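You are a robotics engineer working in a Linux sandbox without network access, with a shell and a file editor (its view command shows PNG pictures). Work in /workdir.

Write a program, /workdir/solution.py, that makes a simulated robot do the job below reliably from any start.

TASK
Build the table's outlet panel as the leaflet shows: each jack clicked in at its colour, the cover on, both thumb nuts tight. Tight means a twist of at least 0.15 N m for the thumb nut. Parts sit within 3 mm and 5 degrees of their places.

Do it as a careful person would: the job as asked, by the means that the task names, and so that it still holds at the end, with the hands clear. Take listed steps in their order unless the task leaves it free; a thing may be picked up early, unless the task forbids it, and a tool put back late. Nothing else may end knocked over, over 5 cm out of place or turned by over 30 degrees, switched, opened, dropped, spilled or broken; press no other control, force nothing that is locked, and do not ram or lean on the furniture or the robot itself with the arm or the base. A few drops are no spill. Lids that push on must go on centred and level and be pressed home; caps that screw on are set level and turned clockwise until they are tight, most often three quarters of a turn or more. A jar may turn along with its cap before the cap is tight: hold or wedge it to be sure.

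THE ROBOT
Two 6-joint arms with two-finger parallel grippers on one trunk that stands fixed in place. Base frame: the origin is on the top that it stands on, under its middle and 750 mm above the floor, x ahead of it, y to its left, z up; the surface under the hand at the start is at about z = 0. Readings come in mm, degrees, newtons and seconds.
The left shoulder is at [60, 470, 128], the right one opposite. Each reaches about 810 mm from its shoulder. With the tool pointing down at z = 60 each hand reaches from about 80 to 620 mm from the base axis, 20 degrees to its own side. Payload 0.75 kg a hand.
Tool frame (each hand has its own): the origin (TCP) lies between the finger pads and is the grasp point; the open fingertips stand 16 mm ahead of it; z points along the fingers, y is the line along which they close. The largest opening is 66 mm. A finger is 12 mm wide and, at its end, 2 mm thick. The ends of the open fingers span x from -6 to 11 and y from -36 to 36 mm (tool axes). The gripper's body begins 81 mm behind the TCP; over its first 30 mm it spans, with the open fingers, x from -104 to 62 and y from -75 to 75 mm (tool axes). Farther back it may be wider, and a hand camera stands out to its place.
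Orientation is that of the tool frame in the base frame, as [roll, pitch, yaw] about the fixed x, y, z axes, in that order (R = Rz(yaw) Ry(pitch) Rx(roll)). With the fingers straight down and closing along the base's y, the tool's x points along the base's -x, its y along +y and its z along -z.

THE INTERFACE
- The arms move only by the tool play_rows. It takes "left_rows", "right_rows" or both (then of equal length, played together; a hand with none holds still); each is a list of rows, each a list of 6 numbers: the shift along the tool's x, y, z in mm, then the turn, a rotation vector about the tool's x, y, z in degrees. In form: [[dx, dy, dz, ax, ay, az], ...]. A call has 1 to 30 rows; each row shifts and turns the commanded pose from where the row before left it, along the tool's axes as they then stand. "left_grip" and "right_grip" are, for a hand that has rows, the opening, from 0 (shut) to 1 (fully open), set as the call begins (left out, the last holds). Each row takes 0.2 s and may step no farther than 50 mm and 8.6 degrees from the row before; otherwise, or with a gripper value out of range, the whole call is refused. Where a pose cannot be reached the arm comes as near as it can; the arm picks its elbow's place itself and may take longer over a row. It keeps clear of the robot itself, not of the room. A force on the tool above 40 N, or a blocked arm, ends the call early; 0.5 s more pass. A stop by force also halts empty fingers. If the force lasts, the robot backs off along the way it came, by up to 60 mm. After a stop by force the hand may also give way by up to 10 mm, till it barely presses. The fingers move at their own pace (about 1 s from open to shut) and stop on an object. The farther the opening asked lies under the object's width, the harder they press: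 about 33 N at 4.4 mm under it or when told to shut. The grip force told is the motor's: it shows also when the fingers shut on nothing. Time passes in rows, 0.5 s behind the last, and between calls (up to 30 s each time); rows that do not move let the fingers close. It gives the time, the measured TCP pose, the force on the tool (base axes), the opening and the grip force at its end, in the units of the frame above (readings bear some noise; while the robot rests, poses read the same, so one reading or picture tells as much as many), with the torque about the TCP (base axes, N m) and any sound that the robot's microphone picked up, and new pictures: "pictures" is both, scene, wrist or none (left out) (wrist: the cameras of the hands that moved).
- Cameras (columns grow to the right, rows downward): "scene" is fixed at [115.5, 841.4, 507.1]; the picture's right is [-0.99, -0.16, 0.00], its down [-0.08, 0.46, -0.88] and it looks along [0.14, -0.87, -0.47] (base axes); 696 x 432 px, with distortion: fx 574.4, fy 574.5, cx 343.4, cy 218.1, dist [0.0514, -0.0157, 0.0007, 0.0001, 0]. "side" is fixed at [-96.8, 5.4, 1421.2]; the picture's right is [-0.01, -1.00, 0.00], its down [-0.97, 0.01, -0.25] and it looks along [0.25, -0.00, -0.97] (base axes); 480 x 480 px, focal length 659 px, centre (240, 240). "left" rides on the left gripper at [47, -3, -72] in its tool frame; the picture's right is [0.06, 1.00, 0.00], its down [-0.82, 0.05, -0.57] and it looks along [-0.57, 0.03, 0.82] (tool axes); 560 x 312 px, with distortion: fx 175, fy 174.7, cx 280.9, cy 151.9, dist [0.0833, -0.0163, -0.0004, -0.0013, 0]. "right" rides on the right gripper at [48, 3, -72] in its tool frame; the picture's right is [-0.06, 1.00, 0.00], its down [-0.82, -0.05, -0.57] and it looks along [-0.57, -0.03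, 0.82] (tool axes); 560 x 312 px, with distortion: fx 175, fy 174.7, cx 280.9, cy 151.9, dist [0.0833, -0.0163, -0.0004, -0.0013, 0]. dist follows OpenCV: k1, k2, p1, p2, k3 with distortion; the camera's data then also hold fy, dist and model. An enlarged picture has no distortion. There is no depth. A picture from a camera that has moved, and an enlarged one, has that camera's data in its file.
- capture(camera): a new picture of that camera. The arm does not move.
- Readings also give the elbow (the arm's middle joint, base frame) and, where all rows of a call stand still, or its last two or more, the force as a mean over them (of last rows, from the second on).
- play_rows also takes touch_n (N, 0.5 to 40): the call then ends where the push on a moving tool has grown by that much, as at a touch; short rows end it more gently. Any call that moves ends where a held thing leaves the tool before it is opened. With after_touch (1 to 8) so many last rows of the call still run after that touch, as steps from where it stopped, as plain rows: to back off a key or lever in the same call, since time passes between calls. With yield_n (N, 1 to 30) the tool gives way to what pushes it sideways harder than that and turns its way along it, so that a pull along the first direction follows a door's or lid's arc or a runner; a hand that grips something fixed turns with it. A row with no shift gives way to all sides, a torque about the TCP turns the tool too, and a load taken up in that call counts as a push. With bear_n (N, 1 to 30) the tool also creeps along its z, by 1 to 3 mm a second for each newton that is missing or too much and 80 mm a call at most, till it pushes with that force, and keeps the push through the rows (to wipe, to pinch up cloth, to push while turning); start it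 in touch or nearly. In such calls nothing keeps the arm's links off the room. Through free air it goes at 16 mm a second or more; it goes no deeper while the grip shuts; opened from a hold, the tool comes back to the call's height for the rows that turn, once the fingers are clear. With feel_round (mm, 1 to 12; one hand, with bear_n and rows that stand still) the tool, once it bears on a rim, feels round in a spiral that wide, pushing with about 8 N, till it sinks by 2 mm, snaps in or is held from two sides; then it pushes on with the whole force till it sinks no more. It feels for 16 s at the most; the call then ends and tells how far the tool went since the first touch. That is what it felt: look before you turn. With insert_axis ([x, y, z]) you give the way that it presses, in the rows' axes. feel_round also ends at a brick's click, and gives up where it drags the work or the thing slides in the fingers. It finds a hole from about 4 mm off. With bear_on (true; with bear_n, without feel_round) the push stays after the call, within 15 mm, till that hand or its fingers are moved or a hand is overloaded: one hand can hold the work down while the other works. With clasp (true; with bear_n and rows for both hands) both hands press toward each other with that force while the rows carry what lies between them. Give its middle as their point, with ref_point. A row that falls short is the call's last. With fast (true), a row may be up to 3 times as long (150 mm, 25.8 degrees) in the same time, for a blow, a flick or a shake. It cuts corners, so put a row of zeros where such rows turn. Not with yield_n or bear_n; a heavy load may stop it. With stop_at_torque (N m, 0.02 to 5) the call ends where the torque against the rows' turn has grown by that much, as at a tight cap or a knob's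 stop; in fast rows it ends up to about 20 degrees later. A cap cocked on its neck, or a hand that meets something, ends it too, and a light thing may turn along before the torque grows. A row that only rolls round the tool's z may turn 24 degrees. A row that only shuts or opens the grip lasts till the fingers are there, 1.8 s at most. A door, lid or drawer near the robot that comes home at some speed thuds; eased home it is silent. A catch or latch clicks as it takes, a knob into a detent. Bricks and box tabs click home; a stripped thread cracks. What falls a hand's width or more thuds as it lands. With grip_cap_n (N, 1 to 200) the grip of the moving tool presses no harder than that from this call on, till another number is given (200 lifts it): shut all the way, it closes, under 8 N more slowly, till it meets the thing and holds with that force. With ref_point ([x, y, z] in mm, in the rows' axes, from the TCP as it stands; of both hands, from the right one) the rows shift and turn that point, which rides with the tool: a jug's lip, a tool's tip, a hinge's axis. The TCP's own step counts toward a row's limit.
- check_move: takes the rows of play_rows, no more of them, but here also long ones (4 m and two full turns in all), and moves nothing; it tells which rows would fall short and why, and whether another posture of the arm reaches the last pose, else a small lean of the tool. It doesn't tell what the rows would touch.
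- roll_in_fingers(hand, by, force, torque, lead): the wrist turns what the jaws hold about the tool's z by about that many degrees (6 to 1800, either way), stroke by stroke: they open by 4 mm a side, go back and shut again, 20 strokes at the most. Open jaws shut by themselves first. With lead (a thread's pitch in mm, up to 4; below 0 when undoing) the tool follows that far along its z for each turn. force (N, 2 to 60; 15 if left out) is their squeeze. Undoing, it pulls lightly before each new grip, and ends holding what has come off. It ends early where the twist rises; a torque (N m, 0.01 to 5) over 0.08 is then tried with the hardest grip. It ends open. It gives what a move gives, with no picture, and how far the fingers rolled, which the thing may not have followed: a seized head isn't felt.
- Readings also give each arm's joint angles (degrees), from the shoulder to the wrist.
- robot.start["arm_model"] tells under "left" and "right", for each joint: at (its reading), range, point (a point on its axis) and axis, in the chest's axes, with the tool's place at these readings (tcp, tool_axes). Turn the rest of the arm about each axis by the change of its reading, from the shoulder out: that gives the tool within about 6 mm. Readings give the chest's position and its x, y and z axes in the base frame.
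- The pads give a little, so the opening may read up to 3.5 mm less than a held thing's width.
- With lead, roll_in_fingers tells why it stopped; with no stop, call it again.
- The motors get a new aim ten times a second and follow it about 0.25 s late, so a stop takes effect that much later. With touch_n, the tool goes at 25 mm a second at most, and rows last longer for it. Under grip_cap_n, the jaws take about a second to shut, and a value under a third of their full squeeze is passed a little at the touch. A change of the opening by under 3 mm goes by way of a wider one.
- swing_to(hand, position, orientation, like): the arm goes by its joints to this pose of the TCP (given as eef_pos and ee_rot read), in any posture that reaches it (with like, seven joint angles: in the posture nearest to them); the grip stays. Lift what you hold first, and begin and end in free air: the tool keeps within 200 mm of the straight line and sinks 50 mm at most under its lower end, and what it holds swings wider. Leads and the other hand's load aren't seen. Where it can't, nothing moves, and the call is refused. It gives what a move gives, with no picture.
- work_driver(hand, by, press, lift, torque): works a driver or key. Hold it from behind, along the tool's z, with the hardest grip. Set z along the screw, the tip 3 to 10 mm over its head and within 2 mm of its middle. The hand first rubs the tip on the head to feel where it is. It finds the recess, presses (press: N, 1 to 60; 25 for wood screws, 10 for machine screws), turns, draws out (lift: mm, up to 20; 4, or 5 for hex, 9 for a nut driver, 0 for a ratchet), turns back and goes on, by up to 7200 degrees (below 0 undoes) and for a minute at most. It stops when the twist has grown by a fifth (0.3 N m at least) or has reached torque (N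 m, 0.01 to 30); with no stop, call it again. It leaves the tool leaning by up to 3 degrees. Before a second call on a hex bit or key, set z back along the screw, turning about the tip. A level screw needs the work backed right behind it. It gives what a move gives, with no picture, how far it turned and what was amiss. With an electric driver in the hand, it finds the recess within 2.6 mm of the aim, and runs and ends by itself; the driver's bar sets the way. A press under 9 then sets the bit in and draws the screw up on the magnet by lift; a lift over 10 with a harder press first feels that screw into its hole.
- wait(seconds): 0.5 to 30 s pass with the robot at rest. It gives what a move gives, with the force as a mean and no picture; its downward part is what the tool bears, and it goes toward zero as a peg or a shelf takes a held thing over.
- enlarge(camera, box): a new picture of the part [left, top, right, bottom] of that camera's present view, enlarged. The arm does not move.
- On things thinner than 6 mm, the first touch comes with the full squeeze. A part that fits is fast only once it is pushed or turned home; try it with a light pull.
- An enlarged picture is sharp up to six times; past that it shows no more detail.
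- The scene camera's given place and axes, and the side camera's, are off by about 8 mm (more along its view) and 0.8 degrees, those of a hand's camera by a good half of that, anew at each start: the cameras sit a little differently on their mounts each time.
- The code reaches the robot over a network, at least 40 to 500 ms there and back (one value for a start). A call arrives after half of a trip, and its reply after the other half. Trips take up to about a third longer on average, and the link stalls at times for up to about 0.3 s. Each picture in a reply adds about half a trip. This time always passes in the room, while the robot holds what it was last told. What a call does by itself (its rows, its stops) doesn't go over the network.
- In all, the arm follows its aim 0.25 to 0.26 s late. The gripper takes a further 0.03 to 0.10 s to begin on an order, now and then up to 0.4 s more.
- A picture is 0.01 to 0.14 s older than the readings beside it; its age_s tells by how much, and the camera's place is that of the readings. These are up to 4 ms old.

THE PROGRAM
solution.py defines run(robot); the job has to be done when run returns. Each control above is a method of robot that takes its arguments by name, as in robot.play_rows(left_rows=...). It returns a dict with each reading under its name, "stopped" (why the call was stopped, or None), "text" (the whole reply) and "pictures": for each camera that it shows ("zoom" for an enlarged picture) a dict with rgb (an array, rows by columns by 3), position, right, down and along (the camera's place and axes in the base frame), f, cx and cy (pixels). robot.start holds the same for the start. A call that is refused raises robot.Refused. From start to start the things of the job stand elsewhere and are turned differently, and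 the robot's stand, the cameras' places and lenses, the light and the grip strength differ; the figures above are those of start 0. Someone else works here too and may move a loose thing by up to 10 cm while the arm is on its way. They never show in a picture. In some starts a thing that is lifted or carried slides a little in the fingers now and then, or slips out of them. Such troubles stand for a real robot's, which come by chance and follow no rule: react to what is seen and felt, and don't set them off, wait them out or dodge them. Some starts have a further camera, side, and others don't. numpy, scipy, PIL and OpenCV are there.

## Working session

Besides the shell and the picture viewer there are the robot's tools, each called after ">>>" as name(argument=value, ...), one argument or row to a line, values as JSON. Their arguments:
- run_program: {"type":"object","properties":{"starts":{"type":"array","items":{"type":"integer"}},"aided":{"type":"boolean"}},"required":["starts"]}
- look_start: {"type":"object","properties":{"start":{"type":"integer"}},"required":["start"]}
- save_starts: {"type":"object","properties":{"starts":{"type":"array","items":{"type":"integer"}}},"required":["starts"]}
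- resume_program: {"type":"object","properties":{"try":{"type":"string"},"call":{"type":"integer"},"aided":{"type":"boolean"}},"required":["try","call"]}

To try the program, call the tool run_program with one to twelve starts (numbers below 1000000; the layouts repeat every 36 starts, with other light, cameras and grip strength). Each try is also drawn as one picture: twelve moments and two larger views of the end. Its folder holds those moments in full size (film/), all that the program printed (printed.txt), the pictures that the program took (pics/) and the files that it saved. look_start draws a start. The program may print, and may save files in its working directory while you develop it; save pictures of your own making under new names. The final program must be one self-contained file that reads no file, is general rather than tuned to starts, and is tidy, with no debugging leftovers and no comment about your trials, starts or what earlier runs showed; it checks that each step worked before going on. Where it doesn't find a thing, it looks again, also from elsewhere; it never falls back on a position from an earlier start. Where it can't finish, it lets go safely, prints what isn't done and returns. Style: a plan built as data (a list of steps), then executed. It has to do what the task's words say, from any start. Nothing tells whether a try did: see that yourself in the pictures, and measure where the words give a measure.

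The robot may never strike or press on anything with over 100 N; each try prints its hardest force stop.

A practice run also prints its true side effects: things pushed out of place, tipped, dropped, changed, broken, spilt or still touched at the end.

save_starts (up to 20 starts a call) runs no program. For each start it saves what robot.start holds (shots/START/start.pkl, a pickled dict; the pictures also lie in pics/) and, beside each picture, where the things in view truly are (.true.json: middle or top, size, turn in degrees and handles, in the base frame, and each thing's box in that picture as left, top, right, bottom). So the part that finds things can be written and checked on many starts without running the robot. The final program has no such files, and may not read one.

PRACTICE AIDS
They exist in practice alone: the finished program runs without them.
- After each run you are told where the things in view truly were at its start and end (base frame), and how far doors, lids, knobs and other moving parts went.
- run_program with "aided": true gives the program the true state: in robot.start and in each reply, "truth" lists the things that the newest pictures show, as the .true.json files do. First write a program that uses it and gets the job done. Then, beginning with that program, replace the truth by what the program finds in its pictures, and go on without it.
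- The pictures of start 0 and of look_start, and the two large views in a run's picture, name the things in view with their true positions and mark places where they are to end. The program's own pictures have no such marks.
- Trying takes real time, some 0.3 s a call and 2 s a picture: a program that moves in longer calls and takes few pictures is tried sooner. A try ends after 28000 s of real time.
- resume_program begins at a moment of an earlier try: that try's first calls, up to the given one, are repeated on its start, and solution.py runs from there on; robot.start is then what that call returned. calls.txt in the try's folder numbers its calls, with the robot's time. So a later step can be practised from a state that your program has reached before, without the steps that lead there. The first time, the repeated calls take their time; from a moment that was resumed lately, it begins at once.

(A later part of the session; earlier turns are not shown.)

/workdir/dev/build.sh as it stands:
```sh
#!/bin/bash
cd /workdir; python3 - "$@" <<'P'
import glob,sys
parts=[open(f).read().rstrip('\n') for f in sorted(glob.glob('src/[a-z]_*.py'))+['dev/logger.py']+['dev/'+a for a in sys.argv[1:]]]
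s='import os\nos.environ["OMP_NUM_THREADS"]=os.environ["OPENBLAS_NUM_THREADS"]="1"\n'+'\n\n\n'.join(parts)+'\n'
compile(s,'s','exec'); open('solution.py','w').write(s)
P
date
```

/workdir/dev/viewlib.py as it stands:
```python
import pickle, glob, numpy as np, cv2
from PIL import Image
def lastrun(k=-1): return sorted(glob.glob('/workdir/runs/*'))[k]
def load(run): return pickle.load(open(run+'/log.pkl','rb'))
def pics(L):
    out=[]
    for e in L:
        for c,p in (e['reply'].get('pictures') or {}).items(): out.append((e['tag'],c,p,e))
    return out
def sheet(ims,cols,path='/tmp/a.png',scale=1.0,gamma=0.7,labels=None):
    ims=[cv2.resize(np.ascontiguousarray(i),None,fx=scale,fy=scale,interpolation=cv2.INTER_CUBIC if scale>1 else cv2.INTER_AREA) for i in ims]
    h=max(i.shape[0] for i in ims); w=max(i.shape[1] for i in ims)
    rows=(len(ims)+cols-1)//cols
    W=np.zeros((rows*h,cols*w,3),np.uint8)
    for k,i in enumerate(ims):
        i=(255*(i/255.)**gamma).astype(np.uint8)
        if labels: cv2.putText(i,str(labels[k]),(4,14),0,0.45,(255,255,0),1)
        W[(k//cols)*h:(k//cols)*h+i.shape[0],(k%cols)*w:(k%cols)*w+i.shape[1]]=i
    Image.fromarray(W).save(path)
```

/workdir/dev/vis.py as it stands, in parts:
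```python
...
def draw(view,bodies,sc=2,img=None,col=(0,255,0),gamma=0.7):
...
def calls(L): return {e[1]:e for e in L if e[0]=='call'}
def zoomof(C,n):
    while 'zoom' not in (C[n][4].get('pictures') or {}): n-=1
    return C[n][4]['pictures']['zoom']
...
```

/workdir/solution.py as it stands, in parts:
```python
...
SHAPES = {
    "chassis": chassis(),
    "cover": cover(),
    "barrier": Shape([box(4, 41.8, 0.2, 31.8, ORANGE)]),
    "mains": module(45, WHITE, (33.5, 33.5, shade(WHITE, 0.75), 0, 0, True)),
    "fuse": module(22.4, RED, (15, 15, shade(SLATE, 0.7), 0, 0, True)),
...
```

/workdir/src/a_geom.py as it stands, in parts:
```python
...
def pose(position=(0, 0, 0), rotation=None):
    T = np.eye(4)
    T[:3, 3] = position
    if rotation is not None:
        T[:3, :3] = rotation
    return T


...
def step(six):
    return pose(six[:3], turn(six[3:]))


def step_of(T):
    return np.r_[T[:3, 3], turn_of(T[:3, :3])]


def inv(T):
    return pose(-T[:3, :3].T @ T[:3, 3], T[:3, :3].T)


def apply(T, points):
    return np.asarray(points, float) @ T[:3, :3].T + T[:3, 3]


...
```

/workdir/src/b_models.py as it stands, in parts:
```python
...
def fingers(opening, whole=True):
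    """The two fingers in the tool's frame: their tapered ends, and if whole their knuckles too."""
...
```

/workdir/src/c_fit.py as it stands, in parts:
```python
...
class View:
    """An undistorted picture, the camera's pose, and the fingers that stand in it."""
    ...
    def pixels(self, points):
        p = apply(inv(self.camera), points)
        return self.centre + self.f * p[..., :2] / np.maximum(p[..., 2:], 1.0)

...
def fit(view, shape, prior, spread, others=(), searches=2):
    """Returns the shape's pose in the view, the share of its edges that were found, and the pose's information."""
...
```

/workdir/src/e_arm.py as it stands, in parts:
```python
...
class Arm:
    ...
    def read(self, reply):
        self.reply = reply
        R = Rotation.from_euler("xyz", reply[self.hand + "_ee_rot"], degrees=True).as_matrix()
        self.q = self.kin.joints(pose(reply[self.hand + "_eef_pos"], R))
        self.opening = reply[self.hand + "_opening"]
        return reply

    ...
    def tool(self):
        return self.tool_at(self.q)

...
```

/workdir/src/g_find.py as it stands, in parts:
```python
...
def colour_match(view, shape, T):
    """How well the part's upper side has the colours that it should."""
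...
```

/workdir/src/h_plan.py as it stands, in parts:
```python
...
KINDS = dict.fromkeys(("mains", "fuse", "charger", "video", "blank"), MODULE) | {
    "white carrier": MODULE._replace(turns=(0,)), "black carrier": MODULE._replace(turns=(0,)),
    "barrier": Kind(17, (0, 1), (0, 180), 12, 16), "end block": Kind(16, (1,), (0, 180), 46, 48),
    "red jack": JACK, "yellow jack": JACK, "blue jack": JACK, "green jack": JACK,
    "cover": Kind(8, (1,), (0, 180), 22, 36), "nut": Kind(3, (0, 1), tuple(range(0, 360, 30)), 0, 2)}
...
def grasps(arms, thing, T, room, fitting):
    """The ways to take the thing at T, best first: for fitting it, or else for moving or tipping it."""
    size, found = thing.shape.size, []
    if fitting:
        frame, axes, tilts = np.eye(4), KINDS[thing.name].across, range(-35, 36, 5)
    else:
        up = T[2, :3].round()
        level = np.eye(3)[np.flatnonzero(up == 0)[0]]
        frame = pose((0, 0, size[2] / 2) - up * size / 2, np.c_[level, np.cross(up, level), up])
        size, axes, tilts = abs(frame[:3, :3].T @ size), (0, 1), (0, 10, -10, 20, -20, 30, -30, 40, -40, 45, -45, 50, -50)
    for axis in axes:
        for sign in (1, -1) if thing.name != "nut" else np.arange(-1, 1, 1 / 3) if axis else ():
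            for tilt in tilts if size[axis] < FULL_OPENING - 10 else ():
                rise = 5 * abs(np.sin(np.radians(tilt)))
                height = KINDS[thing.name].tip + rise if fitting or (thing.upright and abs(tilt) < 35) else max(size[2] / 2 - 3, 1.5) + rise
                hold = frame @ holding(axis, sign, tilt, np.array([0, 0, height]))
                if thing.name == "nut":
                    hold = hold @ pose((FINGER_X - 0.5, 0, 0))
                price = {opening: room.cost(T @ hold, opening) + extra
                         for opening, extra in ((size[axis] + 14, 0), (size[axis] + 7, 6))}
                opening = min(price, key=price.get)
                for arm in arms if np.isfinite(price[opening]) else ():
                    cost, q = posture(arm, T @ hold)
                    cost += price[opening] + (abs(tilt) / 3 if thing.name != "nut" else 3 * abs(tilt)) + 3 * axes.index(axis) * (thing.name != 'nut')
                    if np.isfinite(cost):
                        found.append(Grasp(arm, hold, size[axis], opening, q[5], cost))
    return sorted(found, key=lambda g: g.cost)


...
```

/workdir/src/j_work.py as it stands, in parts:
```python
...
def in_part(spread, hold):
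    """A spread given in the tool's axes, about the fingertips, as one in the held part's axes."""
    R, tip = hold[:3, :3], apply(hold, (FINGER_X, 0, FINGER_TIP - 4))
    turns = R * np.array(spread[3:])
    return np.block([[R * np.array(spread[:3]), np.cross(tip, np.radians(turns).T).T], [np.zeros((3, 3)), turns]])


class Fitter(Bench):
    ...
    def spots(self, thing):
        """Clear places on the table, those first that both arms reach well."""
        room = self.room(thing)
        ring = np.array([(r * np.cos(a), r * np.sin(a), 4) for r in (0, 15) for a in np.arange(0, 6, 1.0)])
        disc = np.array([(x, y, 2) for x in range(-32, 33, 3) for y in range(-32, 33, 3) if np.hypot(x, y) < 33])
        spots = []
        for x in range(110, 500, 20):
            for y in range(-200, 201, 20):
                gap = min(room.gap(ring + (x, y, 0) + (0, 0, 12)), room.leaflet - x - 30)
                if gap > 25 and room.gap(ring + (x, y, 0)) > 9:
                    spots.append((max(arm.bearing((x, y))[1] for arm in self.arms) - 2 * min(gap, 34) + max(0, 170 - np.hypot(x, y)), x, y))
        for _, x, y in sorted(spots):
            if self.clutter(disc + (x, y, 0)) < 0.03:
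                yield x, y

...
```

```bash
cd /workdir && python3 - <<'E'
s=open('/workdir/src/h_plan.py').read()
s=s.replace("frame, axes, tilts = np.eye(4), KINDS[thing.name].across, range(-35, 36, 5)","frame, axes, tilts = np.eye(4), KINDS[thing.name].across, range(-35, 36, 5) if thing.name != 'nut' else (0,)")
open('/workdir/src/h_plan.py','w').write(s)
s=open('/workdir/src/j_work.py').read()
s=s.replace("0)) < 0.03:","0)) < 0.02:")
open('/workdir/src/j_work.py','w').write(s)
E
dev/build.sh e8.py
```

```text
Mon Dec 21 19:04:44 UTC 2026
```

>>> run_program(
  starts=[0,13,3,4,16,11],
)

```text
start 0: the program ran to its end; ended at 762 s after 451 calls; force stops 0; side effects: none; picture: runs/012_start0/film.png
truly, at the start (base frame, mm): outlet chassis middle [400.0, -20.0, 27.0], turned -90.0 degrees; mains module middle [543.0, 322.0, 18.0], turned -81.0 degrees; jack carrier middle [387.0, 261.0, 23.0], turned 64.0 degrees; video module middle [452.0, 313.0, 23.0], turned -106.0 degrees; jack carrier middle [139.0, 112.0, 18.0], turned 36.0 degrees; fuse module middle [163.0, 190.0, 18.0], turned 130.0 degrees; mains module middle [515.0, 40.0, 18.0], turned -129.0 degrees; blank module middle [218.0, 239.0, 18.0], turned -10.0 degrees; charger module middle [222.0, 321.0, 18.0], turned 55.0 degrees; barrier middle [300.0, 230.0, 21.0], turned -90.0 degrees; end block middle [245.0, -172.0, 16.0], turned 2.0 degrees; end block middle [470.0, -350.0, 21.0], turned -68.0 degrees; outlet cover middle [303.0, -12.0, 12.0], turned -90.0 degrees; data jack middle [300.0, -351.0, 18.0], turned -90.0 degrees; data jack middle [272.0, -262.0, 18.0], turned -147.0 degrees; data jack middle [217.0, -386.0, 13.0], turned 95.0 degrees
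truly, at the end (base frame, mm): outlet chassis middle [400.0, -20.0, 27.0], turned -90.0 degrees; mains module middle [401.0, 56.0, 26.0], turned 90.0 degrees; jack carrier middle [401.0, -71.0, 26.0], turned -90.0 degrees; video module middle [400.0, -35.0, 26.0], turned -90.0 degrees; jack carrier middle [401.0, -119.0, 26.0], turned -90.0 degrees; fuse module middle [401.0, 20.0, 26.0], turned -90.0 degrees; mains module middle [401.0, 104.0, 26.0], turned 90.0 degrees; blank module middle [218.0, 239.0, 18.0], turned -10.0 degrees; charger module middle [400.0, -5.0, 26.0], turned 90.0 degrees; barrier middle [300.0, 230.0, 21.0], turned -90.0 degrees; end block middle [245.0, -172.0, 16.0], turned 2.0 degrees; end block middle [470.0, -350.0, 21.0], turned -68.0 degrees; outlet cover middle [303.0, -12.0, 12.0], turned -90.0 degrees; data jack middle [404.0, -60.0, 40.0], turned 91.0 degrees; data jack middle [404.0, -82.0, 40.0], turned 91.0 degrees; data jack middle [404.0, -108.0, 40.0], turned 91.0 degrees
missing {}
0 .pick(thing, grasp)
    ~~~~~~~~~^^^^^^^^^^^^^^
  File "solution.py", line 1212, in pick
    raise Trouble(f"the {thing.name} is not where it was")
<run_path>.Trouble: the barrier is not where it was

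6 lf.pick(thing, grasp)
    ~~~~~~~~~^^^^^^^^^^^^^^
  File "solution.py", line 1212, in pick
    raise Trouble(f"the {thing.name} is not where it was")
<run_path>.Trouble: the blank is not where it was

12 ck(thing, grasp)
    ~~~~~~~~~^^^^^^^^^^^^^^
  File "solution.py", line 1212, in pick
    raise Trouble(f"the {thing.name} is not where it was")
<run_path>.Trouble: the green jack is not where it was

t 761.9 779 151

start 13: the program ran to its end; ended at 494 s after 274 calls; force stops 0; side effects: outlet charger is still touched; picture: runs/012_start13/film.png
truly, at the start (base frame, mm): outlet chassis middle [361.0, -165.0, 27.0], turned -85.0 degrees; mains module middle [145.0, 46.0, 18.0], turned 140.0 degrees; jack carrier middle [324.0, 197.0, 23.0], turned 56.0 degrees; video module middle [383.0, 164.0, 23.0], turned 165.0 degrees; jack carrier middle [498.0, 228.0, 18.0], turned 10.0 degrees; fuse module middle [493.0, 165.0, 18.0], turned -73.0 degrees; mains module middle [311.0, 123.0, 23.0], turned 157.0 degrees; blank module middle [250.0, 220.0, 23.0], turned -90.0 degrees; charger module middle [114.0, 198.0, 18.0], turned 30.0 degrees; barrier middle [250.0, 80.0, 21.0], turned -90.0 degrees; end block middle [357.0, -442.0, 21.0], turned 103.0 degrees; end block middle [509.0, -469.0, 16.0], turned 45.0 degrees; outlet cover middle [243.0, -168.0, 12.0], turned -93.0 degrees; data jack middle [250.0, -501.0, 18.0], turned -90.0 degrees; data jack middle [180.0, -367.0, 13.0], turned -180.0 degrees; data jack middle [265.0, -631.0, 13.0], turned 130.0 degrees
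truly, at the end (base frame, mm): outlet chassis middle [361.0, -165.0, 27.0], turned -85.0 degrees; mains module middle [354.0, -88.0, 28.0], turned -85.0 degrees; jack carrier middle [324.0, 196.0, 23.0], turned 56.0 degrees; video module middle [383.0, 163.0, 23.0], turned 165.0 degrees; jack carrier middle [498.0, 228.0, 18.0], turned 10.0 degrees; fuse module middle [358.0, -123.0, 28.0], turned -85.0 degrees; mains module middle [350.0, -41.0, 26.0], turned -85.0 degrees; blank module middle [250.0, 219.0, 23.0], turned -90.0 degrees; charger module middle [358.0, -145.0, 45.0], turned -85.0 degrees; barrier middle [360.0, -148.0, 17.0], turned 96.0 degrees; end block middle [357.0, -442.0, 21.0], turned 103.0 degrees; end block middle [509.0, -469.0, 16.0], turned 45.0 degrees; outlet cover middle [243.0, -168.0, 12.0], turned -93.0 degrees; data jack middle [250.0, -501.0, 18.0], turned -90.0 degrees; data jack middle [180.0, -367.0, 13.0], turned -180.0 degrees; data jack middle [265.0, -631.0, 13.0], turned 130.0 degrees
missing {}
4 )
    ~~~~~~~~~~~~~~~^^^^^^^^^^^^^^^^^^^^^^^^^^^^^^
  File "solution.py", line 1295, in lower_into
    raise Trouble(f"the {thing.name} does not go in")
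<run_path>.Trouble: the charger does not go in

t 494.0 528 112

start 3: the program ran to its end; ended at 554 s after 280 calls; force stops 0; side effects: red jack is still touched; red jack does not stay where it was left; picture: runs/012_start3/film.png
truly, at the start (base frame, mm): outlet chassis middle [400.0, -70.0, 27.0], turned -90.0 degrees; mains module middle [518.0, 381.0, 18.0], turned 171.0 degrees; jack carrier middle [495.0, 41.0, 18.0], turned 103.0 degrees; video module middle [437.0, 161.0, 23.0], turned 85.0 degrees; jack carrier middle [454.0, 248.0, 23.0], turned 83.0 degrees; fuse module middle [172.0, 110.0, 18.0], turned 104.0 degrees; mains module middle [553.0, 239.0, 18.0], turned -173.0 degrees; blank module middle [272.0, 303.0, 23.0], turned 5.0 degrees; charger module middle [288.0, 229.0, 23.0], turned -93.0 degrees; barrier middle [300.0, 180.0, 21.0], turned -90.0 degrees; end block middle [498.0, -100.0, 16.0], turned -131.0 degrees; end block middle [502.0, -230.0, 16.0], turned 166.0 degrees; outlet cover middle [304.0, -73.0, 12.0], turned -89.0 degrees; data jack middle [104.0, -288.0, 13.0], turned 55.0 degrees; data jack middle [358.0, -319.0, 18.0], turned -84.0 degrees; data jack middle [215.0, -395.0, 13.0], turned -64.0 degrees
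truly, at the end (base frame, mm): outlet chassis middle [400.0, -70.0, 27.0], turned -90.0 degrees; mains module middle [518.0, 381.0, 18.0], turned 171.0 degrees; jack carrier middle [507.0, 107.0, 18.0], turned 104.0 degrees; video module middle [437.0, 161.0, 23.0], turned 85.0 degrees; jack carrier middle [400.0, -169.0, 26.0], turned -90.0 degrees; fuse module middle [172.0, 110.0, 18.0], turned 104.0 degrees; mains module middle [553.0, 239.0, 18.0], turned -173.0 degrees; blank module middle [272.0, 303.0, 23.0], turned 5.0 degrees; charger module middle [288.0, 229.0, 23.0], turned -93.0 degrees; barrier middle [300.0, 180.0, 21.0], turned -90.0 degrees; end block middle [498.0, -100.0, 16.0], turned -131.0 degrees; end block middle [502.0, -230.0, 16.0], turned 166.0 degrees; outlet cover middle [304.0, -73.0, 12.0], turned -89.0 degrees; data jack middle [494.0, 29.0, 57.0], turned 102.0 degrees; data jack middle [358.0, -319.0, 18.0], turned -84.0 degrees; data jack middle [215.0, -395.0, 13.0], turned -64.0 degrees
missing {'green jack': (1, True)}
7 thing, grasp)
    ~~~~~~~~~^^^^^^^^^^^^^^
  File "solution.py", line 1212, in pick
    raise Trouble(f"the {thing.name} is not where it was")
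<run_path>.Trouble: the white carrier is not where it was

9 t(arm, thing, base)
    ~~~~~~~~~~^^^^^^^^^^^^^^^^^^
  File "solution.py", line 1253, in sight
    raise Trouble("the chassis is not where it was")
<run_path>.Trouble: the chassis is not where it was

t 553.6 564 139

start 4: the program ran to its end; ended at 671 s after 337 calls; force stops 0; side effects: none; picture: runs/012_start4/film.png
truly, at the start (base frame, mm): outlet chassis middle [346.0, -70.0, 27.0], turned -90.0 degrees; mains module middle [506.0, 157.0, 18.0], turned -87.0 degrees; jack carrier middle [391.0, 182.0, 23.0], turned 51.0 degrees; video module middle [468.0, 36.0, 18.0], turned 123.0 degrees; jack carrier middle [419.0, 329.0, 23.0], turned -174.0 degrees; fuse module middle [313.0, 289.0, 23.0], turned -94.0 degrees; mains module middle [92.0, 201.0, 18.0], turned -128.0 degrees; blank module middle [259.0, 218.0, 23.0], turned -79.0 degrees; charger module middle [166.0, 194.0, 18.0], turned 26.0 degrees; barrier middle [250.0, 180.0, 21.0], turned -90.0 degrees; end block middle [504.0, -459.0, 16.0], turned 107.0 degrees; end block middle [402.0, -522.0, 16.0], turned -86.0 degrees; outlet cover middle [186.0, -70.0, 12.0], turned -111.0 degrees; data jack middle [221.0, -428.0, 18.0], turned -165.0 degrees; data jack middle [160.0, -345.0, 13.0], turned -75.0 degrees; data jack middle [271.0, -548.0, 13.0], turned 118.0 degrees
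truly, at the end (base frame, mm): outlet chassis middle [346.0, -70.0, 27.0], turned -90.0 degrees; mains module middle [506.0, 157.0, 18.0], turned -87.0 degrees; jack carrier middle [391.0, 182.0, 23.0], turned 51.0 degrees; video module middle [468.0, 36.0, 18.0], turned 123.0 degrees; jack carrier middle [419.0, 329.0, 23.0], turned -174.0 degrees; fuse module middle [313.0, 289.0, 23.0], turned -94.0 degrees; mains module middle [92.0, 201.0, 18.0], turned -128.0 degrees; blank module middle [259.0, 218.0, 23.0], turned -79.0 degrees; charger module middle [166.0, 194.0, 18.0], turned 26.0 degrees; barrier middle [250.0, 180.0, 21.0], turned -90.0 degrees; end block middle [347.0, -237.0, 24.0], turned -90.0 degrees; end block middle [346.0, 98.0, 24.0], turned -90.0 degrees; outlet cover middle [346.0, -71.0, 31.0], turned -90.0 degrees; data jack middle [221.0, -428.0, 18.0], turned -165.0 degrees; data jack middle [160.0, -345.0, 13.0], turned -75.0 degrees; data jack middle [271.0, -548.0, 13.0], turned 118.0 degrees
missing {'red jack': (1, True)}
16 self.pick(thing, grasp)
    ~~~~~~~~~^^^^^^^^^^^^^^
  File "solution.py", line 1212, in pick
    raise Trouble(f"the {thing.name} is not where it was")
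<run_path>.Trouble: the nut is not where it was

17 self.pick(thing, grasp)
    ~~~~~~~~~^^^^^^^^^^^^^^
  File "solution.py", line 1212, in pick
    raise Trouble(f"the {thing.name} is not where it was")
<run_path>.Trouble: the nut is not where it was

t 670.4 656 132

start 16: the program ran to its end; ended at 378 s after 259 calls; force stops 0; side effects: none; picture: runs/012_start16/film.png
truly, at the start (base frame, mm): outlet chassis middle [397.0, -25.0, 27.0], turned -90.0 degrees; mains module middle [181.0, 243.0, 18.0], turned 147.0 degrees; jack carrier middle [421.0, 240.0, 23.0], turned -150.0 degrees; video module middle [521.0, -11.0, 18.0], turned 178.0 degrees; jack carrier middle [408.0, 376.0, 23.0], turned 6.0 degrees; fuse module middle [542.0, 287.0, 18.0], turned 90.0 degrees; mains module middle [486.0, 116.0, 18.0], turned -98.0 degrees; blank module middle [159.0, 336.0, 18.0], turned 155.0 degrees; charger module middle [290.0, 385.0, 23.0], turned 111.0 degrees; barrier middle [300.0, 230.0, 21.0], turned -90.0 degrees; end block middle [231.0, -462.0, 16.0], turned -46.0 degrees; end block middle [482.0, -133.0, 16.0], turned -173.0 degrees; outlet cover middle [227.0, -21.0, 12.0], turned 84.0 degrees; data jack middle [243.0, -346.0, 13.0], turned -104.0 degrees; data jack middle [358.0, -319.0, 18.0], turned -84.0 degrees; data jack middle [157.0, -314.0, 13.0], turned -70.0 degrees
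truly, at the end (base frame, mm): outlet chassis middle [397.0, -25.0, 27.0], turned -90.0 degrees; mains module middle [181.0, 243.0, 18.0], turned 147.0 degrees; jack carrier middle [421.0, 240.0, 23.0], turned -150.0 degrees; video module middle [521.0, -11.0, 18.0], turned 178.0 degrees; jack carrier middle [408.0, 376.0, 23.0], turned 6.0 degrees; fuse module middle [542.0, 287.0, 18.0], turned 90.0 degrees; mains module middle [486.0, 116.0, 18.0], turned -98.0 degrees; blank module middle [159.0, 336.0, 18.0], turned 155.0 degrees; charger module middle [290.0, 385.0, 23.0], turned 111.0 degrees; barrier middle [300.0, 230.0, 21.0], turned -90.0 degrees; end block middle [231.0, -462.0, 16.0], turned -46.0 degrees; end block middle [482.0, -133.0, 16.0], turned -173.0 degrees; outlet cover middle [396.0, -26.0, 31.0], turned -90.0 degrees; data jack middle [243.0, -346.0, 13.0], turned -104.0 degrees; data jack middle [358.0, -319.0, 18.0], turned -84.0 degrees; data jack middle [157.0, -314.0, 13.0], turned -70.0 degrees
missing {'green jack': (1, True)}
16 self.pick(thing, grasp)
    ~~~~~~~~~^^^^^^^^^^^^^^
  File "solution.py", line 1212, in pick
    raise Trouble(f"the {thing.name} is not where it was")
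<run_path>.Trouble: the nut is not where it was

17 self.pick(thing, grasp)
    ~~~~~~~~~^^^^^^^^^^^^^^
  File "solution.py", line 1208, in pick
    raise Trouble(f"the {thing.name} is not where it was")
<run_path>.Trouble: the nut is not where it was

t 378.2 463 123

start 11: the program ran to its end; ended at 381 s after 245 calls; force stops 0; side effects: none; picture: runs/012_start11/film.png
truly, at the start (base frame, mm): outlet chassis middle [376.0, -32.0, 27.0], turned -90.0 degrees; mains module middle [378.0, 373.0, 23.0], turned 97.0 degrees; jack carrier middle [538.0, 290.0, 18.0], turned 5.0 degrees; video module middle [156.0, 306.0, 18.0], turned 51.0 degrees; jack carrier middle [301.0, 295.0, 23.0], turned -47.0 degrees; fuse module middle [477.0, 347.0, 23.0], turned -44.0 degrees; mains module middle [474.0, 97.0, 18.0], turned -7.0 degrees; blank module middle [300.0, 370.0, 23.0], turned -90.0 degrees; charger module middle [181.0, 219.0, 18.0], turned 30.0 degrees; barrier middle [300.0, 230.0, 21.0], turned -90.0 degrees; end block middle [489.0, -78.0, 16.0], turned 105.0 degrees; end block middle [111.0, -338.0, 16.0], turned 156.0 degrees; outlet cover middle [283.0, -21.0, 12.0], turned -89.0 degrees; data jack middle [239.0, -366.0, 9.0], turned 90.0 degrees; data jack middle [208.0, -232.0, 13.0], turned -143.0 degrees; data jack middle [314.0, -409.0, 18.0], turned -89.0 degrees
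truly, at the end (base frame, mm): outlet chassis middle [376.0, -32.0, 27.0], turned -90.0 degrees; mains module middle [378.0, 373.0, 23.0], turned 97.0 degrees; jack carrier middle [376.0, -84.0, 26.0], turned -90.0 degrees; video module middle [156.0, 306.0, 18.0], turned 51.0 degrees; jack carrier middle [301.0, 295.0, 23.0], turned -47.0 degrees; fuse module middle [477.0, 347.0, 23.0], turned -44.0 degrees; mains module middle [474.0, 97.0, 18.0], turned -7.0 degrees; blank module middle [300.0, 370.0, 23.0], turned -90.0 degrees; charger module middle [181.0, 219.0, 18.0], turned 30.0 degrees; barrier middle [300.0, 230.0, 21.0], turned -90.0 degrees; end block middle [489.0, -78.0, 16.0], turned 105.0 degrees; end block middle [111.0, -338.0, 16.0], turned 156.0 degrees; outlet cover middle [283.0, -21.0, 12.0], turned -89.0 degrees; data jack middle [239.0, -366.0, 9.0], turned 90.0 degrees; data jack middle [208.0, -232.0, 13.0], turned -143.0 degrees; data jack middle [314.0, -409.0, 18.0], turned -89.0 degrees
missing {}
9 ^^^^^^^^^^^^^^^^^^^^^^^^^^^^^^^^^^^^^
  File "solution.py", line 1342, in route
    raise Trouble(f"there is no way to take the {thing.name}")
<run_path>.Trouble: there is no way to take the red jack

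10 k(thing, grasp)
    ~~~~~~~~~^^^^^^^^^^^^^^
  File "solution.py", line 1212, in pick
    raise Trouble(f"the {thing.name} is not where it was")
<run_path>.Trouble: the yellow jack is not where it was

t 380.4 445 122
```

```bash
cd /workdir/runs; grep -h -B3 FAIL 012_start*/notes.txt | grep -E "reloc" | cut -c1-110; echo; grep -hE "press|push|JACK|^[0-9]+ [0-9]+ at|reply|SEATED .* jack|down .* jack" 012_start0/notes.txt | cut -c1-130 | head -40; grep -h cand 012_start{3,4,16}/notes.txt | grep -E "jack|nut" | cut -c1-80
```

```text
138 224 reloc barrier 0.61 [-3.1  0.4  1.2  0.2 -0.  -0.5]
140 227 reloc barrier 0.45 [-0.1  0.6 -0.1  0.1 -0.3 -0.3]
291 495 reloc blank 0.63 [-1.2  0.2 -2.3  0.1 -0.   0. ]
293 498 reloc blank 0.40 [-0.2 -0.5 -0.2 -0.  -0.   0.2]
449 759 reloc green jack 0.51 [-0.8 -0.9 -3.1  0.   0.3 -0.3]
451 762 reloc green jack 0.41 [-0.2  0.  -1.   0.1  0.1  0.3]
238 357 reloc white carrier 0.75 [ 0.8  0.3  0.5 -0.2 -0.7 -0.3]
243 377 reloc yellow jack 0.64 [-0.1 -0.  -4.2 -0.   0.2 -1.5]
245 380 reloc yellow jack 0.44 [-0.6 -0.2 -0.3 -0.   0.1 -0.6]
255 369 reloc nut 0.50 [-3.3  4.5  3.1  0.   0.  -0. ]
257 372 reloc nut 0.32 [-0.1 -0.2  0.9 -0.   0.  -0. ]
259 378 reloc nut 0.31 [-0.6 -0.9  1.9  0.   0.  -0. ]
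224 415 reloc white carrier 0.85 [-0.3  1.7 -0.4 -0.2 -0.  -0.2]
226 419 reloc white carrier 0.02 [-0.2  0.2 -0.3 -0.  -0.  -0.1]
311 611 reloc nut 0.68 [-5.3 -0.1  2.   0.  -0.  -0. ]
313 614 reloc nut 0.40 [-0.4  0.2  0.6  0.  -0.  -0. ]
335 667 reloc nut 0.53 [-3.1  0.3  2.4 -0.  -0.  -0. ]
337 670 reloc nut 0.33 [ 1.5 -0.3  1.6  0.1 -0.  -0. ]

361 622 down red jack 0.5 3.8 [3.9, 4.5, 15.5] None
365 627 SEATED red jack [-1.1  0.2  0.5 -0.   0.   0.7]
365 627 press right 0
369 634 at [ 0.3 -0.5 14. ]
370 635 reply play_rows None [('heard', 'snap')]
370 635 push 6 [-1.7  0.1  9.4] [-1.4, -0.8, 7.4] None 
371 636 push 2 [-1.9  0.4  9.2] [4.6, 5.0, 15.6] None 
372 637 push -2 [-2.1  0.4  9.2] [2.8, 1.8, 19.3] None 
373 638 push -6 [-2.1  0.5  9.2] [0.6, 0.6, 20.5] None 
374 639 push -10 [-2.4  0.8  9.2] [-0.9, -2.2, 25.8] None 
375 640 push -14 [-2.7  1.1  9.2] [-2.5, -2.0, 31.3] None 
377 643 JACK [ -1.4   0.1 -17.2  -0.    0.1   0.9]
393 672 down yellow jack 0.8 1.9 [2.6, 3.1, 13.1] None
397 677 SEATED yellow jack [ 0.2 -0.7  1.  -0.  -0.   1. ]
397 677 press right 0
403 685 at [-0.5 -0.5 16.5]
404 686 reply play_rows None [('heard', 'snap')]
404 686 push 6 [-0.6  0.1  8.4] [2.2, 0.2, 7.6] None 
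405 688 push 2 [-0.8  0.3  8.2] [4.9, 4.1, 15.7] None 
406 689 push -2 [-0.8  0.3  8.2] [2.4, 1.4, 18.1] None 
407 690 push -6 [-0.9  0.4  8.2] [-1.0, -1.1, 21.5] None 
408 691 push -10 [-1.   0.5  8.2] [-0.8, -1.8, 24.7] None 
409 692 push -14 [-1.   0.8  8.1] [-0.4, -1.8, 29.9] None 
411 695 JACK [ -0.1  -0.1 -16.9  -0.    0.1   1.3]
429 726 down blue jack 1.5 -0.8 [1.2, 0.4, 6.3] None
433 731 SEATED blue jack [-0.   0.5 -0.2 -0.   0.   0.5]
433 731 press right 0
437 742 at [-0.   0.2 14.8]
438 744 reply play_rows None [('heard', 'snap')]
438 744 push 6 [-0.7 -0.2  8.4] [3.9, 4.3, 10.3] None 
439 744 push 2 [-1.2  0.2  8.3] [3.7, 3.3, 14.9] None 
440 746 push -2 [-1.3  0.4  8.3] [2.2, 2.1, 19.2] None 
441 747 push -6 [-1.3  0.5  8.3] [-0.3, 0.3, 20.9] None 
442 748 push -10 [-1.5  0.6  8.1] [-1.9, -1.1, 26.4] None 
443 749 push -14 [-1.7  0.9  8.2] [-1.6, -3.2, 32.4] None 
445 752 JACK [   0.2   -0.3  -19.    -0.1    0.  -179.3]
    b.insert(t,base,flat(x*PORT_X,PORT_Y,36.5-17)); press(b,t,base,x)
125 212 cand nut [ 372.4 -543.5    8.2] 0.84 0.84 True
125 212 cand red jack [ 109.5 -289.    14.3] 0.82 0.82 True
125 212 cand nut [ 447.  -382.4    7.8] 0.80 0.80 True
125 212 cand blue jack [ 219.7 -395.8   15.7] 0.79 0.79 True
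125 212 cand yellow jack [ 362.6 -318.6   15.6] 0.74 0.74 True
129 247 cand green jack [ 364.6 -355.5   10.2] 0.69 0.51 False
131 251 cand green jack [ 366. -372.   15.] 0.43 0.00 False
213 390 cand green jack [ 364.2 -358.6   16.7] 0.72 0.55 True
215 393 cand green jack [ 300.9 -400.8    8.2] 0.39 0.37 False
217 396 cand green jack [ 364.2 -359.1   16.4] 0.38 0.62 True
125 215 cand nut [ 343.1 -298.5    7.9] 0.89 0.89 True
125 215 cand yellow jack [ 168.5 -346.6   15.8] 0.84 0.84 True
125 215 cand nut [ 361.  -405.3    8. ] 0.84 0.84 True
125 215 cand blue jack [ 278.  -548.2   15.3] 0.79 0.79 True
127 249 cand green jack [ 316.8 -344.9   10.9] 0.71 0.58 False
131 255 cand red jack [ 228.7 -429.4   16.7] 0.67 0.58 True
134 261 cand red jack [350.  285.7  10.5] 0.57 0.00 False
137 268 cand green jack [ 253.8 -317.6   11.4] 0.41 0.39 False
139 272 cand green jack [ 308.4 -360.2   16.3] 0.39 0.00 False
141 275 cand green jack [ 254.1 -360.8   11.7] 0.38 0.35 False
222 401 cand green jack [ 315.9 -346.7   15.6] 0.76 0.76 True
225 424 cand red jack [ 229.6 -429.    16.3] 0.69 0.56 True
125 158 cand nut [ 504.  -355.7    8.2] 0.83 0.83 True
125 158 cand red jack [ 246.6 -346.9   15.3] 0.83 0.83 True
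125 158 cand blue jack [ 160.7 -314.9   14.8] 0.82 0.82 True
125 158 cand yellow jack [ 362.1 -318.3   15.8] 0.74 0.74 True
127 191 cand nut [ 440.4 -383.4    9.4] 0.66 0.61 True
131 194 cand green jack [ 369.3 -359.8   12.7] 0.65 0.54 False
133 197 cand green jack [ 375.5 -444.2   15.7] 0.39 0.41 False
135 200 cand green jack [ 374.3 -402.2   11.4] 0.38 0.39 False
214 285 cand nut [ 441.6 -385.3    8. ] 0.88 0.88 True
217 308 cand green jack [ 362.8 -362.4   10.6] 0.67 0.54 False
219 311 cand green jack [ 371.7 -444.4   10.7] 0.39 0.37 False
221 313 cand green jack [ 366.8 -402.9   10.6] 0.36 0.40 False
```

```bash
cd /workdir/dev; cat >> vis.py <<'E'
def viewof(C,e): return View(zoomof(C,e[1]),e[3],[(fingers(o),T) for o,T in e[8]])
def crop(v,bodies,P,sc=2,r=110,raw=False,gamma=.7):
    im=draw(v,[] if raw else bodies,sc=sc,gamma=gamma); u=np.clip((v.pixels(P)*sc).astype(int),0,np.array(im.shape[1::-1]))
    return np.pad(im,((r,r),(r,r),(0,0)))[u[1]:u[1]+2*r,u[0]:u[0]+2*r]
def fits(run,ns,name=None):
    L=load('/workdir/runs/'+run); C=calls(L)
    return [(viewof(C,e),e) for e in L if e[0]=='fit' and e[1] in ns and e[2] and (name is None or e[2] in name)]
E
cat > t30.py <<'E'
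from vis import *
ims=[];raw=[];labs=[]
for run,ns,sc in (('012_start0',(140,293),1.2),('012_start0',(451,),2.5),('012_start11',(245,),2.5),('012_start16',(257,),2),('012_start4',(313,337),2)):
    for v,e in fits(run,ns):
        T=e[5][0]; sh=SHAPES[e[2]]; P=apply(T,(0,0,sh.size[2]*.6))
        ims.append(crop(v,[(sh,T)],P,sc,100)); raw.append(crop(v,[],P,sc,100)); labs.append('f%.2f c%.2f'%(e[5][1],colour_match(v,sh,T)))
n=len(ims)
r2=[];i2=[];l2=[]
for v,e in fits('012_start3',(129,213,217),['green jack'])[::5][:4]+fits('012_start4',(131,225),['red jack'])[::4][:3]:
    T=e[5][0]; sh=SHAPES[e[2]]; P=apply(T,(0,0,13)); i2.append(crop(v,[(sh,T)],P,3,100)); l2.append('%d f%.2f c%.2f'%(e[1],e[5][1],colour_match(v,sh,T)))
sheet(raw+ims+i2,7,gamma=1,labels=['']*n+labs+l2)
E
python3 t30.py
```

```text
(no output)
```

View /tmp/a.png

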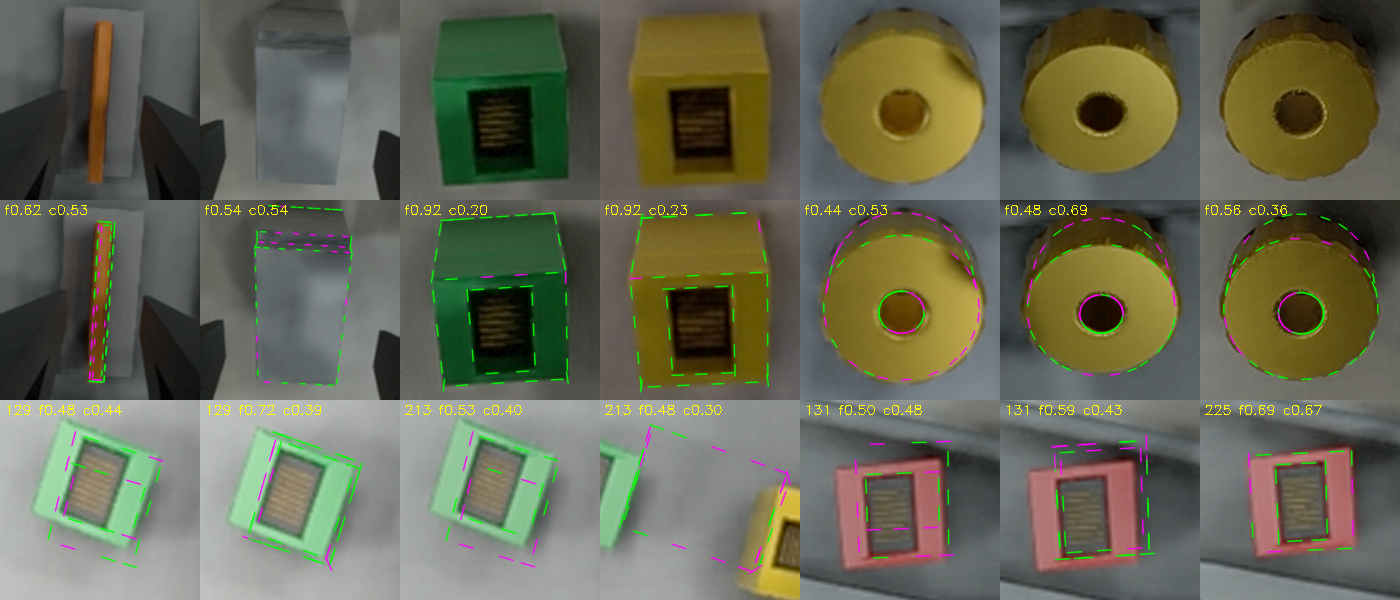

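```bash
cd /workdir/runs; grep -vE "cand|chassis|reloc" 012_start13/notes.txt | head -64 | cut -c1-140
```

```text
125 182 state cal
125 182 ROUTE barrier right -10 41.8 9 True [ 356.2 -167.2]
131 223 over [ 0.7 -0.5  1.2 -0.3 -3.9  0.3]
133 226 over [-0.1 -0.6 -2.7  0.2 -0.5  0. ]
136 231 shut 40.9 41.8 [ 0.  -0.9 -0.5  0.1  0.   0.2] [ 0.9  0.7  2.2 -0.2  0.2 -0. ]
140 242   wide 0.65 0.84 [ 4.6 -0.2 -4.2 -0.2  2.   0.3]
140 242   hold 0.84 [0. 0. 0. 0. 0. 0.]
142 245   hold 0.85 [ 0.2  0.1 -0.4 -0.   0.5 -0. ]
142 245   miss [ 0.7 -0.3 16.3 -0.1 -0.4  0. ]
142 245 near barrier 0.7 16.3
144 248   hold 0.85 [ 0.2  0.2 -0.4 -0.1  0.5 -0. ]
144 248   miss [ 0.1  0.4 17.6 -0.3  0.1  0. ]
144 248 near barrier 0.4 17.6
145 251   miss [-0.6 -0.3 -1.9 -0.1  0.  -0. ]
145 251 down barrier 0.6 -1.9 [2.3, 1.8, 3.6] None
149 256 SEATED barrier [-4.6 -0.6  0.1 -0.6 -1.1 -0.2]
149 256 state 0
149 256 ROUTE mains left -15 42.0 10 True [345.3 -43.3]
156 268 over [-1.1 -1.  -0.3  0.2  0.1  0.3]
159 274 shut 41.3 42.0 [ 0.2  0.  -1.  -0.  -0.1 -0.1] [-0.2 -0.   1.   0.   0.   0. ]
165 284   hold 0.84 [ 0.3 -0.1  0.6  0.   0.3 -0.1]
167 288   hold 0.89 [ 0.3 -0.   0.8  0.   0.5 -0.1]
167 288   miss [-0.   0.2 16.5 -0.2  0.3 -0.3]
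167 288 near mains 0.4 16.5
168 290   miss [ 0.5  0.3  1.1  0.2 -0.2 -0. ]
168 290 down mains 0.6 1.1 [0.8, -1.0, 8.1] None
172 295 SEATED mains [0.2 0.5 0.9 0.  0.1 0.1]
172 295 state 1
172 295 ROUTE mains right -10 42.0 8 True [349.5 -90.6]
177 308 over [ 0.7 -0.1 -0.8  0.  -0.2  0.1]
180 314 shut 41.1 42.0 [ 0.1  0.1 -0.4 -0.2 -0.1 -0.1] [-0.4  0.   1.8  0.1  0.1 -0. ]
184 323   hold 0.86 [-0.7  0.1  1.4  0.1  0.2 -0.1]
186 326   hold 0.89 [-0.7  0.1  1.3  0.1  0.2 -0.1]
186 326   miss [-1.   0.7 17.3  0.1  0.1  0. ]
186 326 near mains 1.0 17.3
188 330   hold 0.87 [-0.7  0.1  1.4  0.1  0.2 -0.1]
188 330   miss [ 0.2 -0.  17.3  0.  -0.1 -0.2]
188 330 near mains 0.2 17.3
189 333   miss [-0.2  0.6  0.6  0.3 -0.1 -0.3]
189 333 down mains 0.7 0.6 [1.6, 3.5, 7.5] None
193 338 SEATED mains [ 0.1  0.5 -0.1  0.   0.1 -0.2]
193 338 state 2
193 338 ROUTE fuse left -30 42.0 16 True [ 352.6 -126.7]
202 354 over [ 1.   0.4 -0.2 -0.2 -0.1  0.4]
205 359 shut 40.6 42.0 [-0.   0.2 -0.2  0.3  0.1 -0. ] [ 0.6 -0.1  0.6  0.1  0.2 -0.2]
209 366   wide 0.73 0.74 [ 0.5 -0.  -0.7 -0.1 -1.1 -0. ]
209 366   hold 0.73 [ 0.4 -0.  -0.4  0.  -0.1 -0. ]
211 370   wide 0.74 0.79 [ 0.4 -0.1 -0.8 -0.  -2.4  0.2]
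211 370   hold 0.74 [ 0.1 -0.1  0.   0.1 -0.1  0.2]
211 370   miss [-1.2  0.4 17.4  0.3  0.   0.2]
211 370 near fuse 1.2 17.4
213 374   wide 0.80 0.75 [ 0.3  0.  -0.9  0.1 -2.2 -0.1]
213 374   hold 0.80 [ 0.1 -0.1 -0.4 -0.1 -0.   0.1]
213 374   miss [ 0.8 -1.  17.3 -0.2  0.2  0.2]
213 374 near fuse 1.1 17.3
215 378   hold 0.81 [ 0.1 -0.1 -0.4 -0.   0.   0.1]
215 378   miss [-0.7 -0.1 16.3 -0.  -0.2 -0.1]
215 378 near fuse 0.7 16.3
216 380   miss [-1.1 -0.1  1.  -0.   0.2 -0. ]
216 380 down fuse 1.1 1.0 [2.8, -3.2, 7.1] None
220 385 SEATED fuse [-0.6 -0.1  1.3 -0.   0.   0.2]
220 385 state 3
220 385 ROUTE charger left 0 22.4 2 False [170.   0.]
227 406 over [-1.3 -0.3  0.6  0.   0.2  0.1]
```

```bash
cd /workdir/dev; cat > t31.py <<'E'
from vis import *
ims=[];labs=[];seen=set()
for v,e in fits('012_start13',(133,140,144,149,186,220),['barrier','mains','fuse']):
    if e[1] in seen: continue
    seen.add(e[1]); ims.append(draw(v,[(SHAPES[e[2]],e[5][0])],sc=1,gamma=.6)[:,60:500]); labs.append(e[1])
sheet(ims,3,gamma=1,labels=labs)
E
python3 t31.py
```

```text
(no output)
```

View /tmp/a.png

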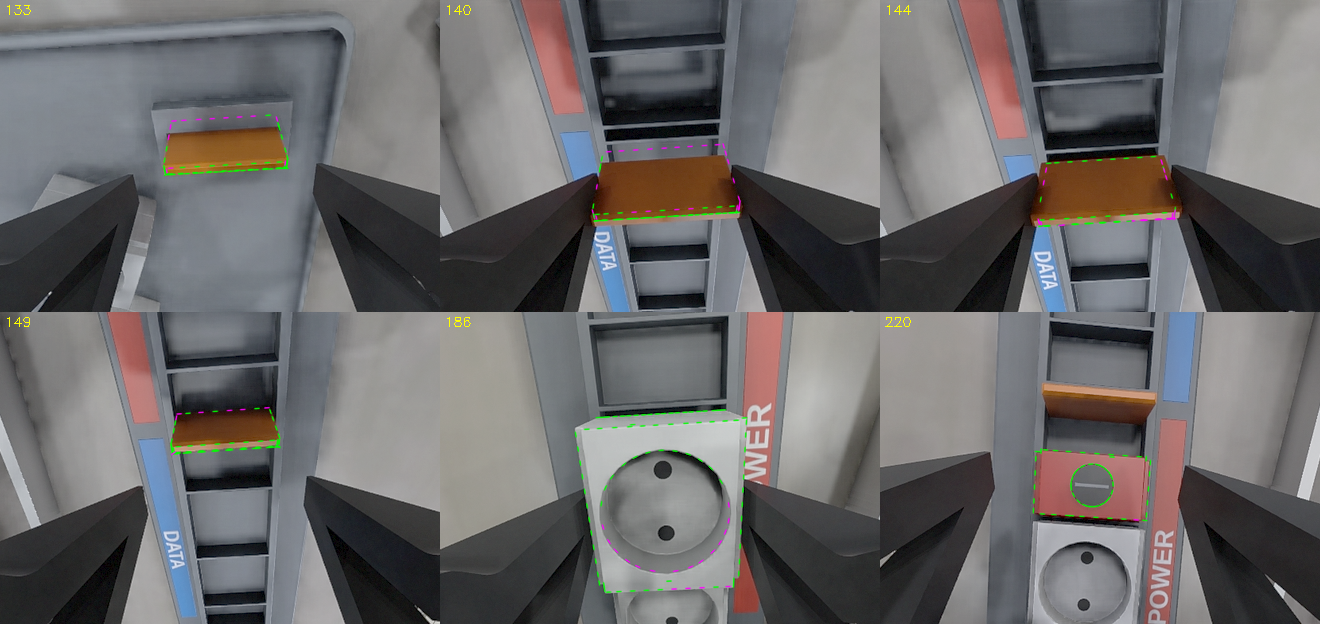

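```bash
cd /workdir/dev; cat > t32.py <<'E'
from vis import *
F=fits('012_start13',(140,144),['barrier']); v,e=F[0]; v2,e2=F[-1]; sh=SHAPES['barrier']; tool=e[8][0][1]; hold=inv(e[4])@tool; ims=[];labs=[]
print(step_of(hold))
for a in (-12,-8,-4,0,4,8,12):
    h=hold@pose((3.5,0,12))@step([0,0,0,0,a,0])@pose((-3.5,0,-12)); out=''
    for vv,ee in ((v,e),(v2,e2)):
        tl=ee[8][0][1]; oth=[(SHAPES[n],T) for n,T in ee[7]]
        T,f,_=fit(vv,sh,tl@inv(h),in_part((1.5,.4,1.5,.5,2,.5),h),oth,2); out+=' %.2f %s'%(f,step_of(inv(e[4])@tool@inv(tl)@T))
    print(a,out); ims.append(crop(vv,[(sh,T)],apply(T,(0,0,16)),2,170,gamma=.5)[70:-70]); labs.append(a)
ims.append(crop(vv,[],apply(T,(0,0,16)),2,170,gamma=.5)[70:-70]); labs.append('')
sheet(ims,4,gamma=1,labels=labs)
E
python3 t32.py
```

```text
[  0.57   0.    34.69  -0.   170.02   0.  ]
-12  0.65 [-4.01 -0.22  1.79 -0.31 12.5   0.18] 0.90 [ 0.65 -0.41  0.2  -0.15  3.19  0.28]
-8  0.66 [-4.15 -0.17  2.17 -0.33 12.05  0.15] 0.84 [-0.03 -0.15  1.38 -0.26  2.38  0.21]
-4  0.85 [-4.55 -0.08  3.13 -0.24  8.05  0.16] 0.88 [-0.15 -0.12  1.6  -0.24  2.19  0.22]
0  0.89 [ 4.25  0.34  0.42 -0.08 -4.    0.3 ] 0.91 [-0.73 -0.22  2.61 -0.22  1.43  0.26]
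4  0.81 [ 3.97  0.42  0.9  -0.11 -4.33  0.28] 0.73 [ 4.03 -0.06  1.63 -0.12 -5.68  0.27]
8  0.72 [ 3.67 -0.15  1.59 -0.21 -8.98  0.29] 0.77 [ 4.63  0.05  0.87 -0.18 -9.45  0.34]
12  0.72 [ 2.39 -0.04  3.49 -0.23 -5.9   0.23] 0.71 [ 3.49 -0.29  2.57 -0.13 -6.27  0.19]
```

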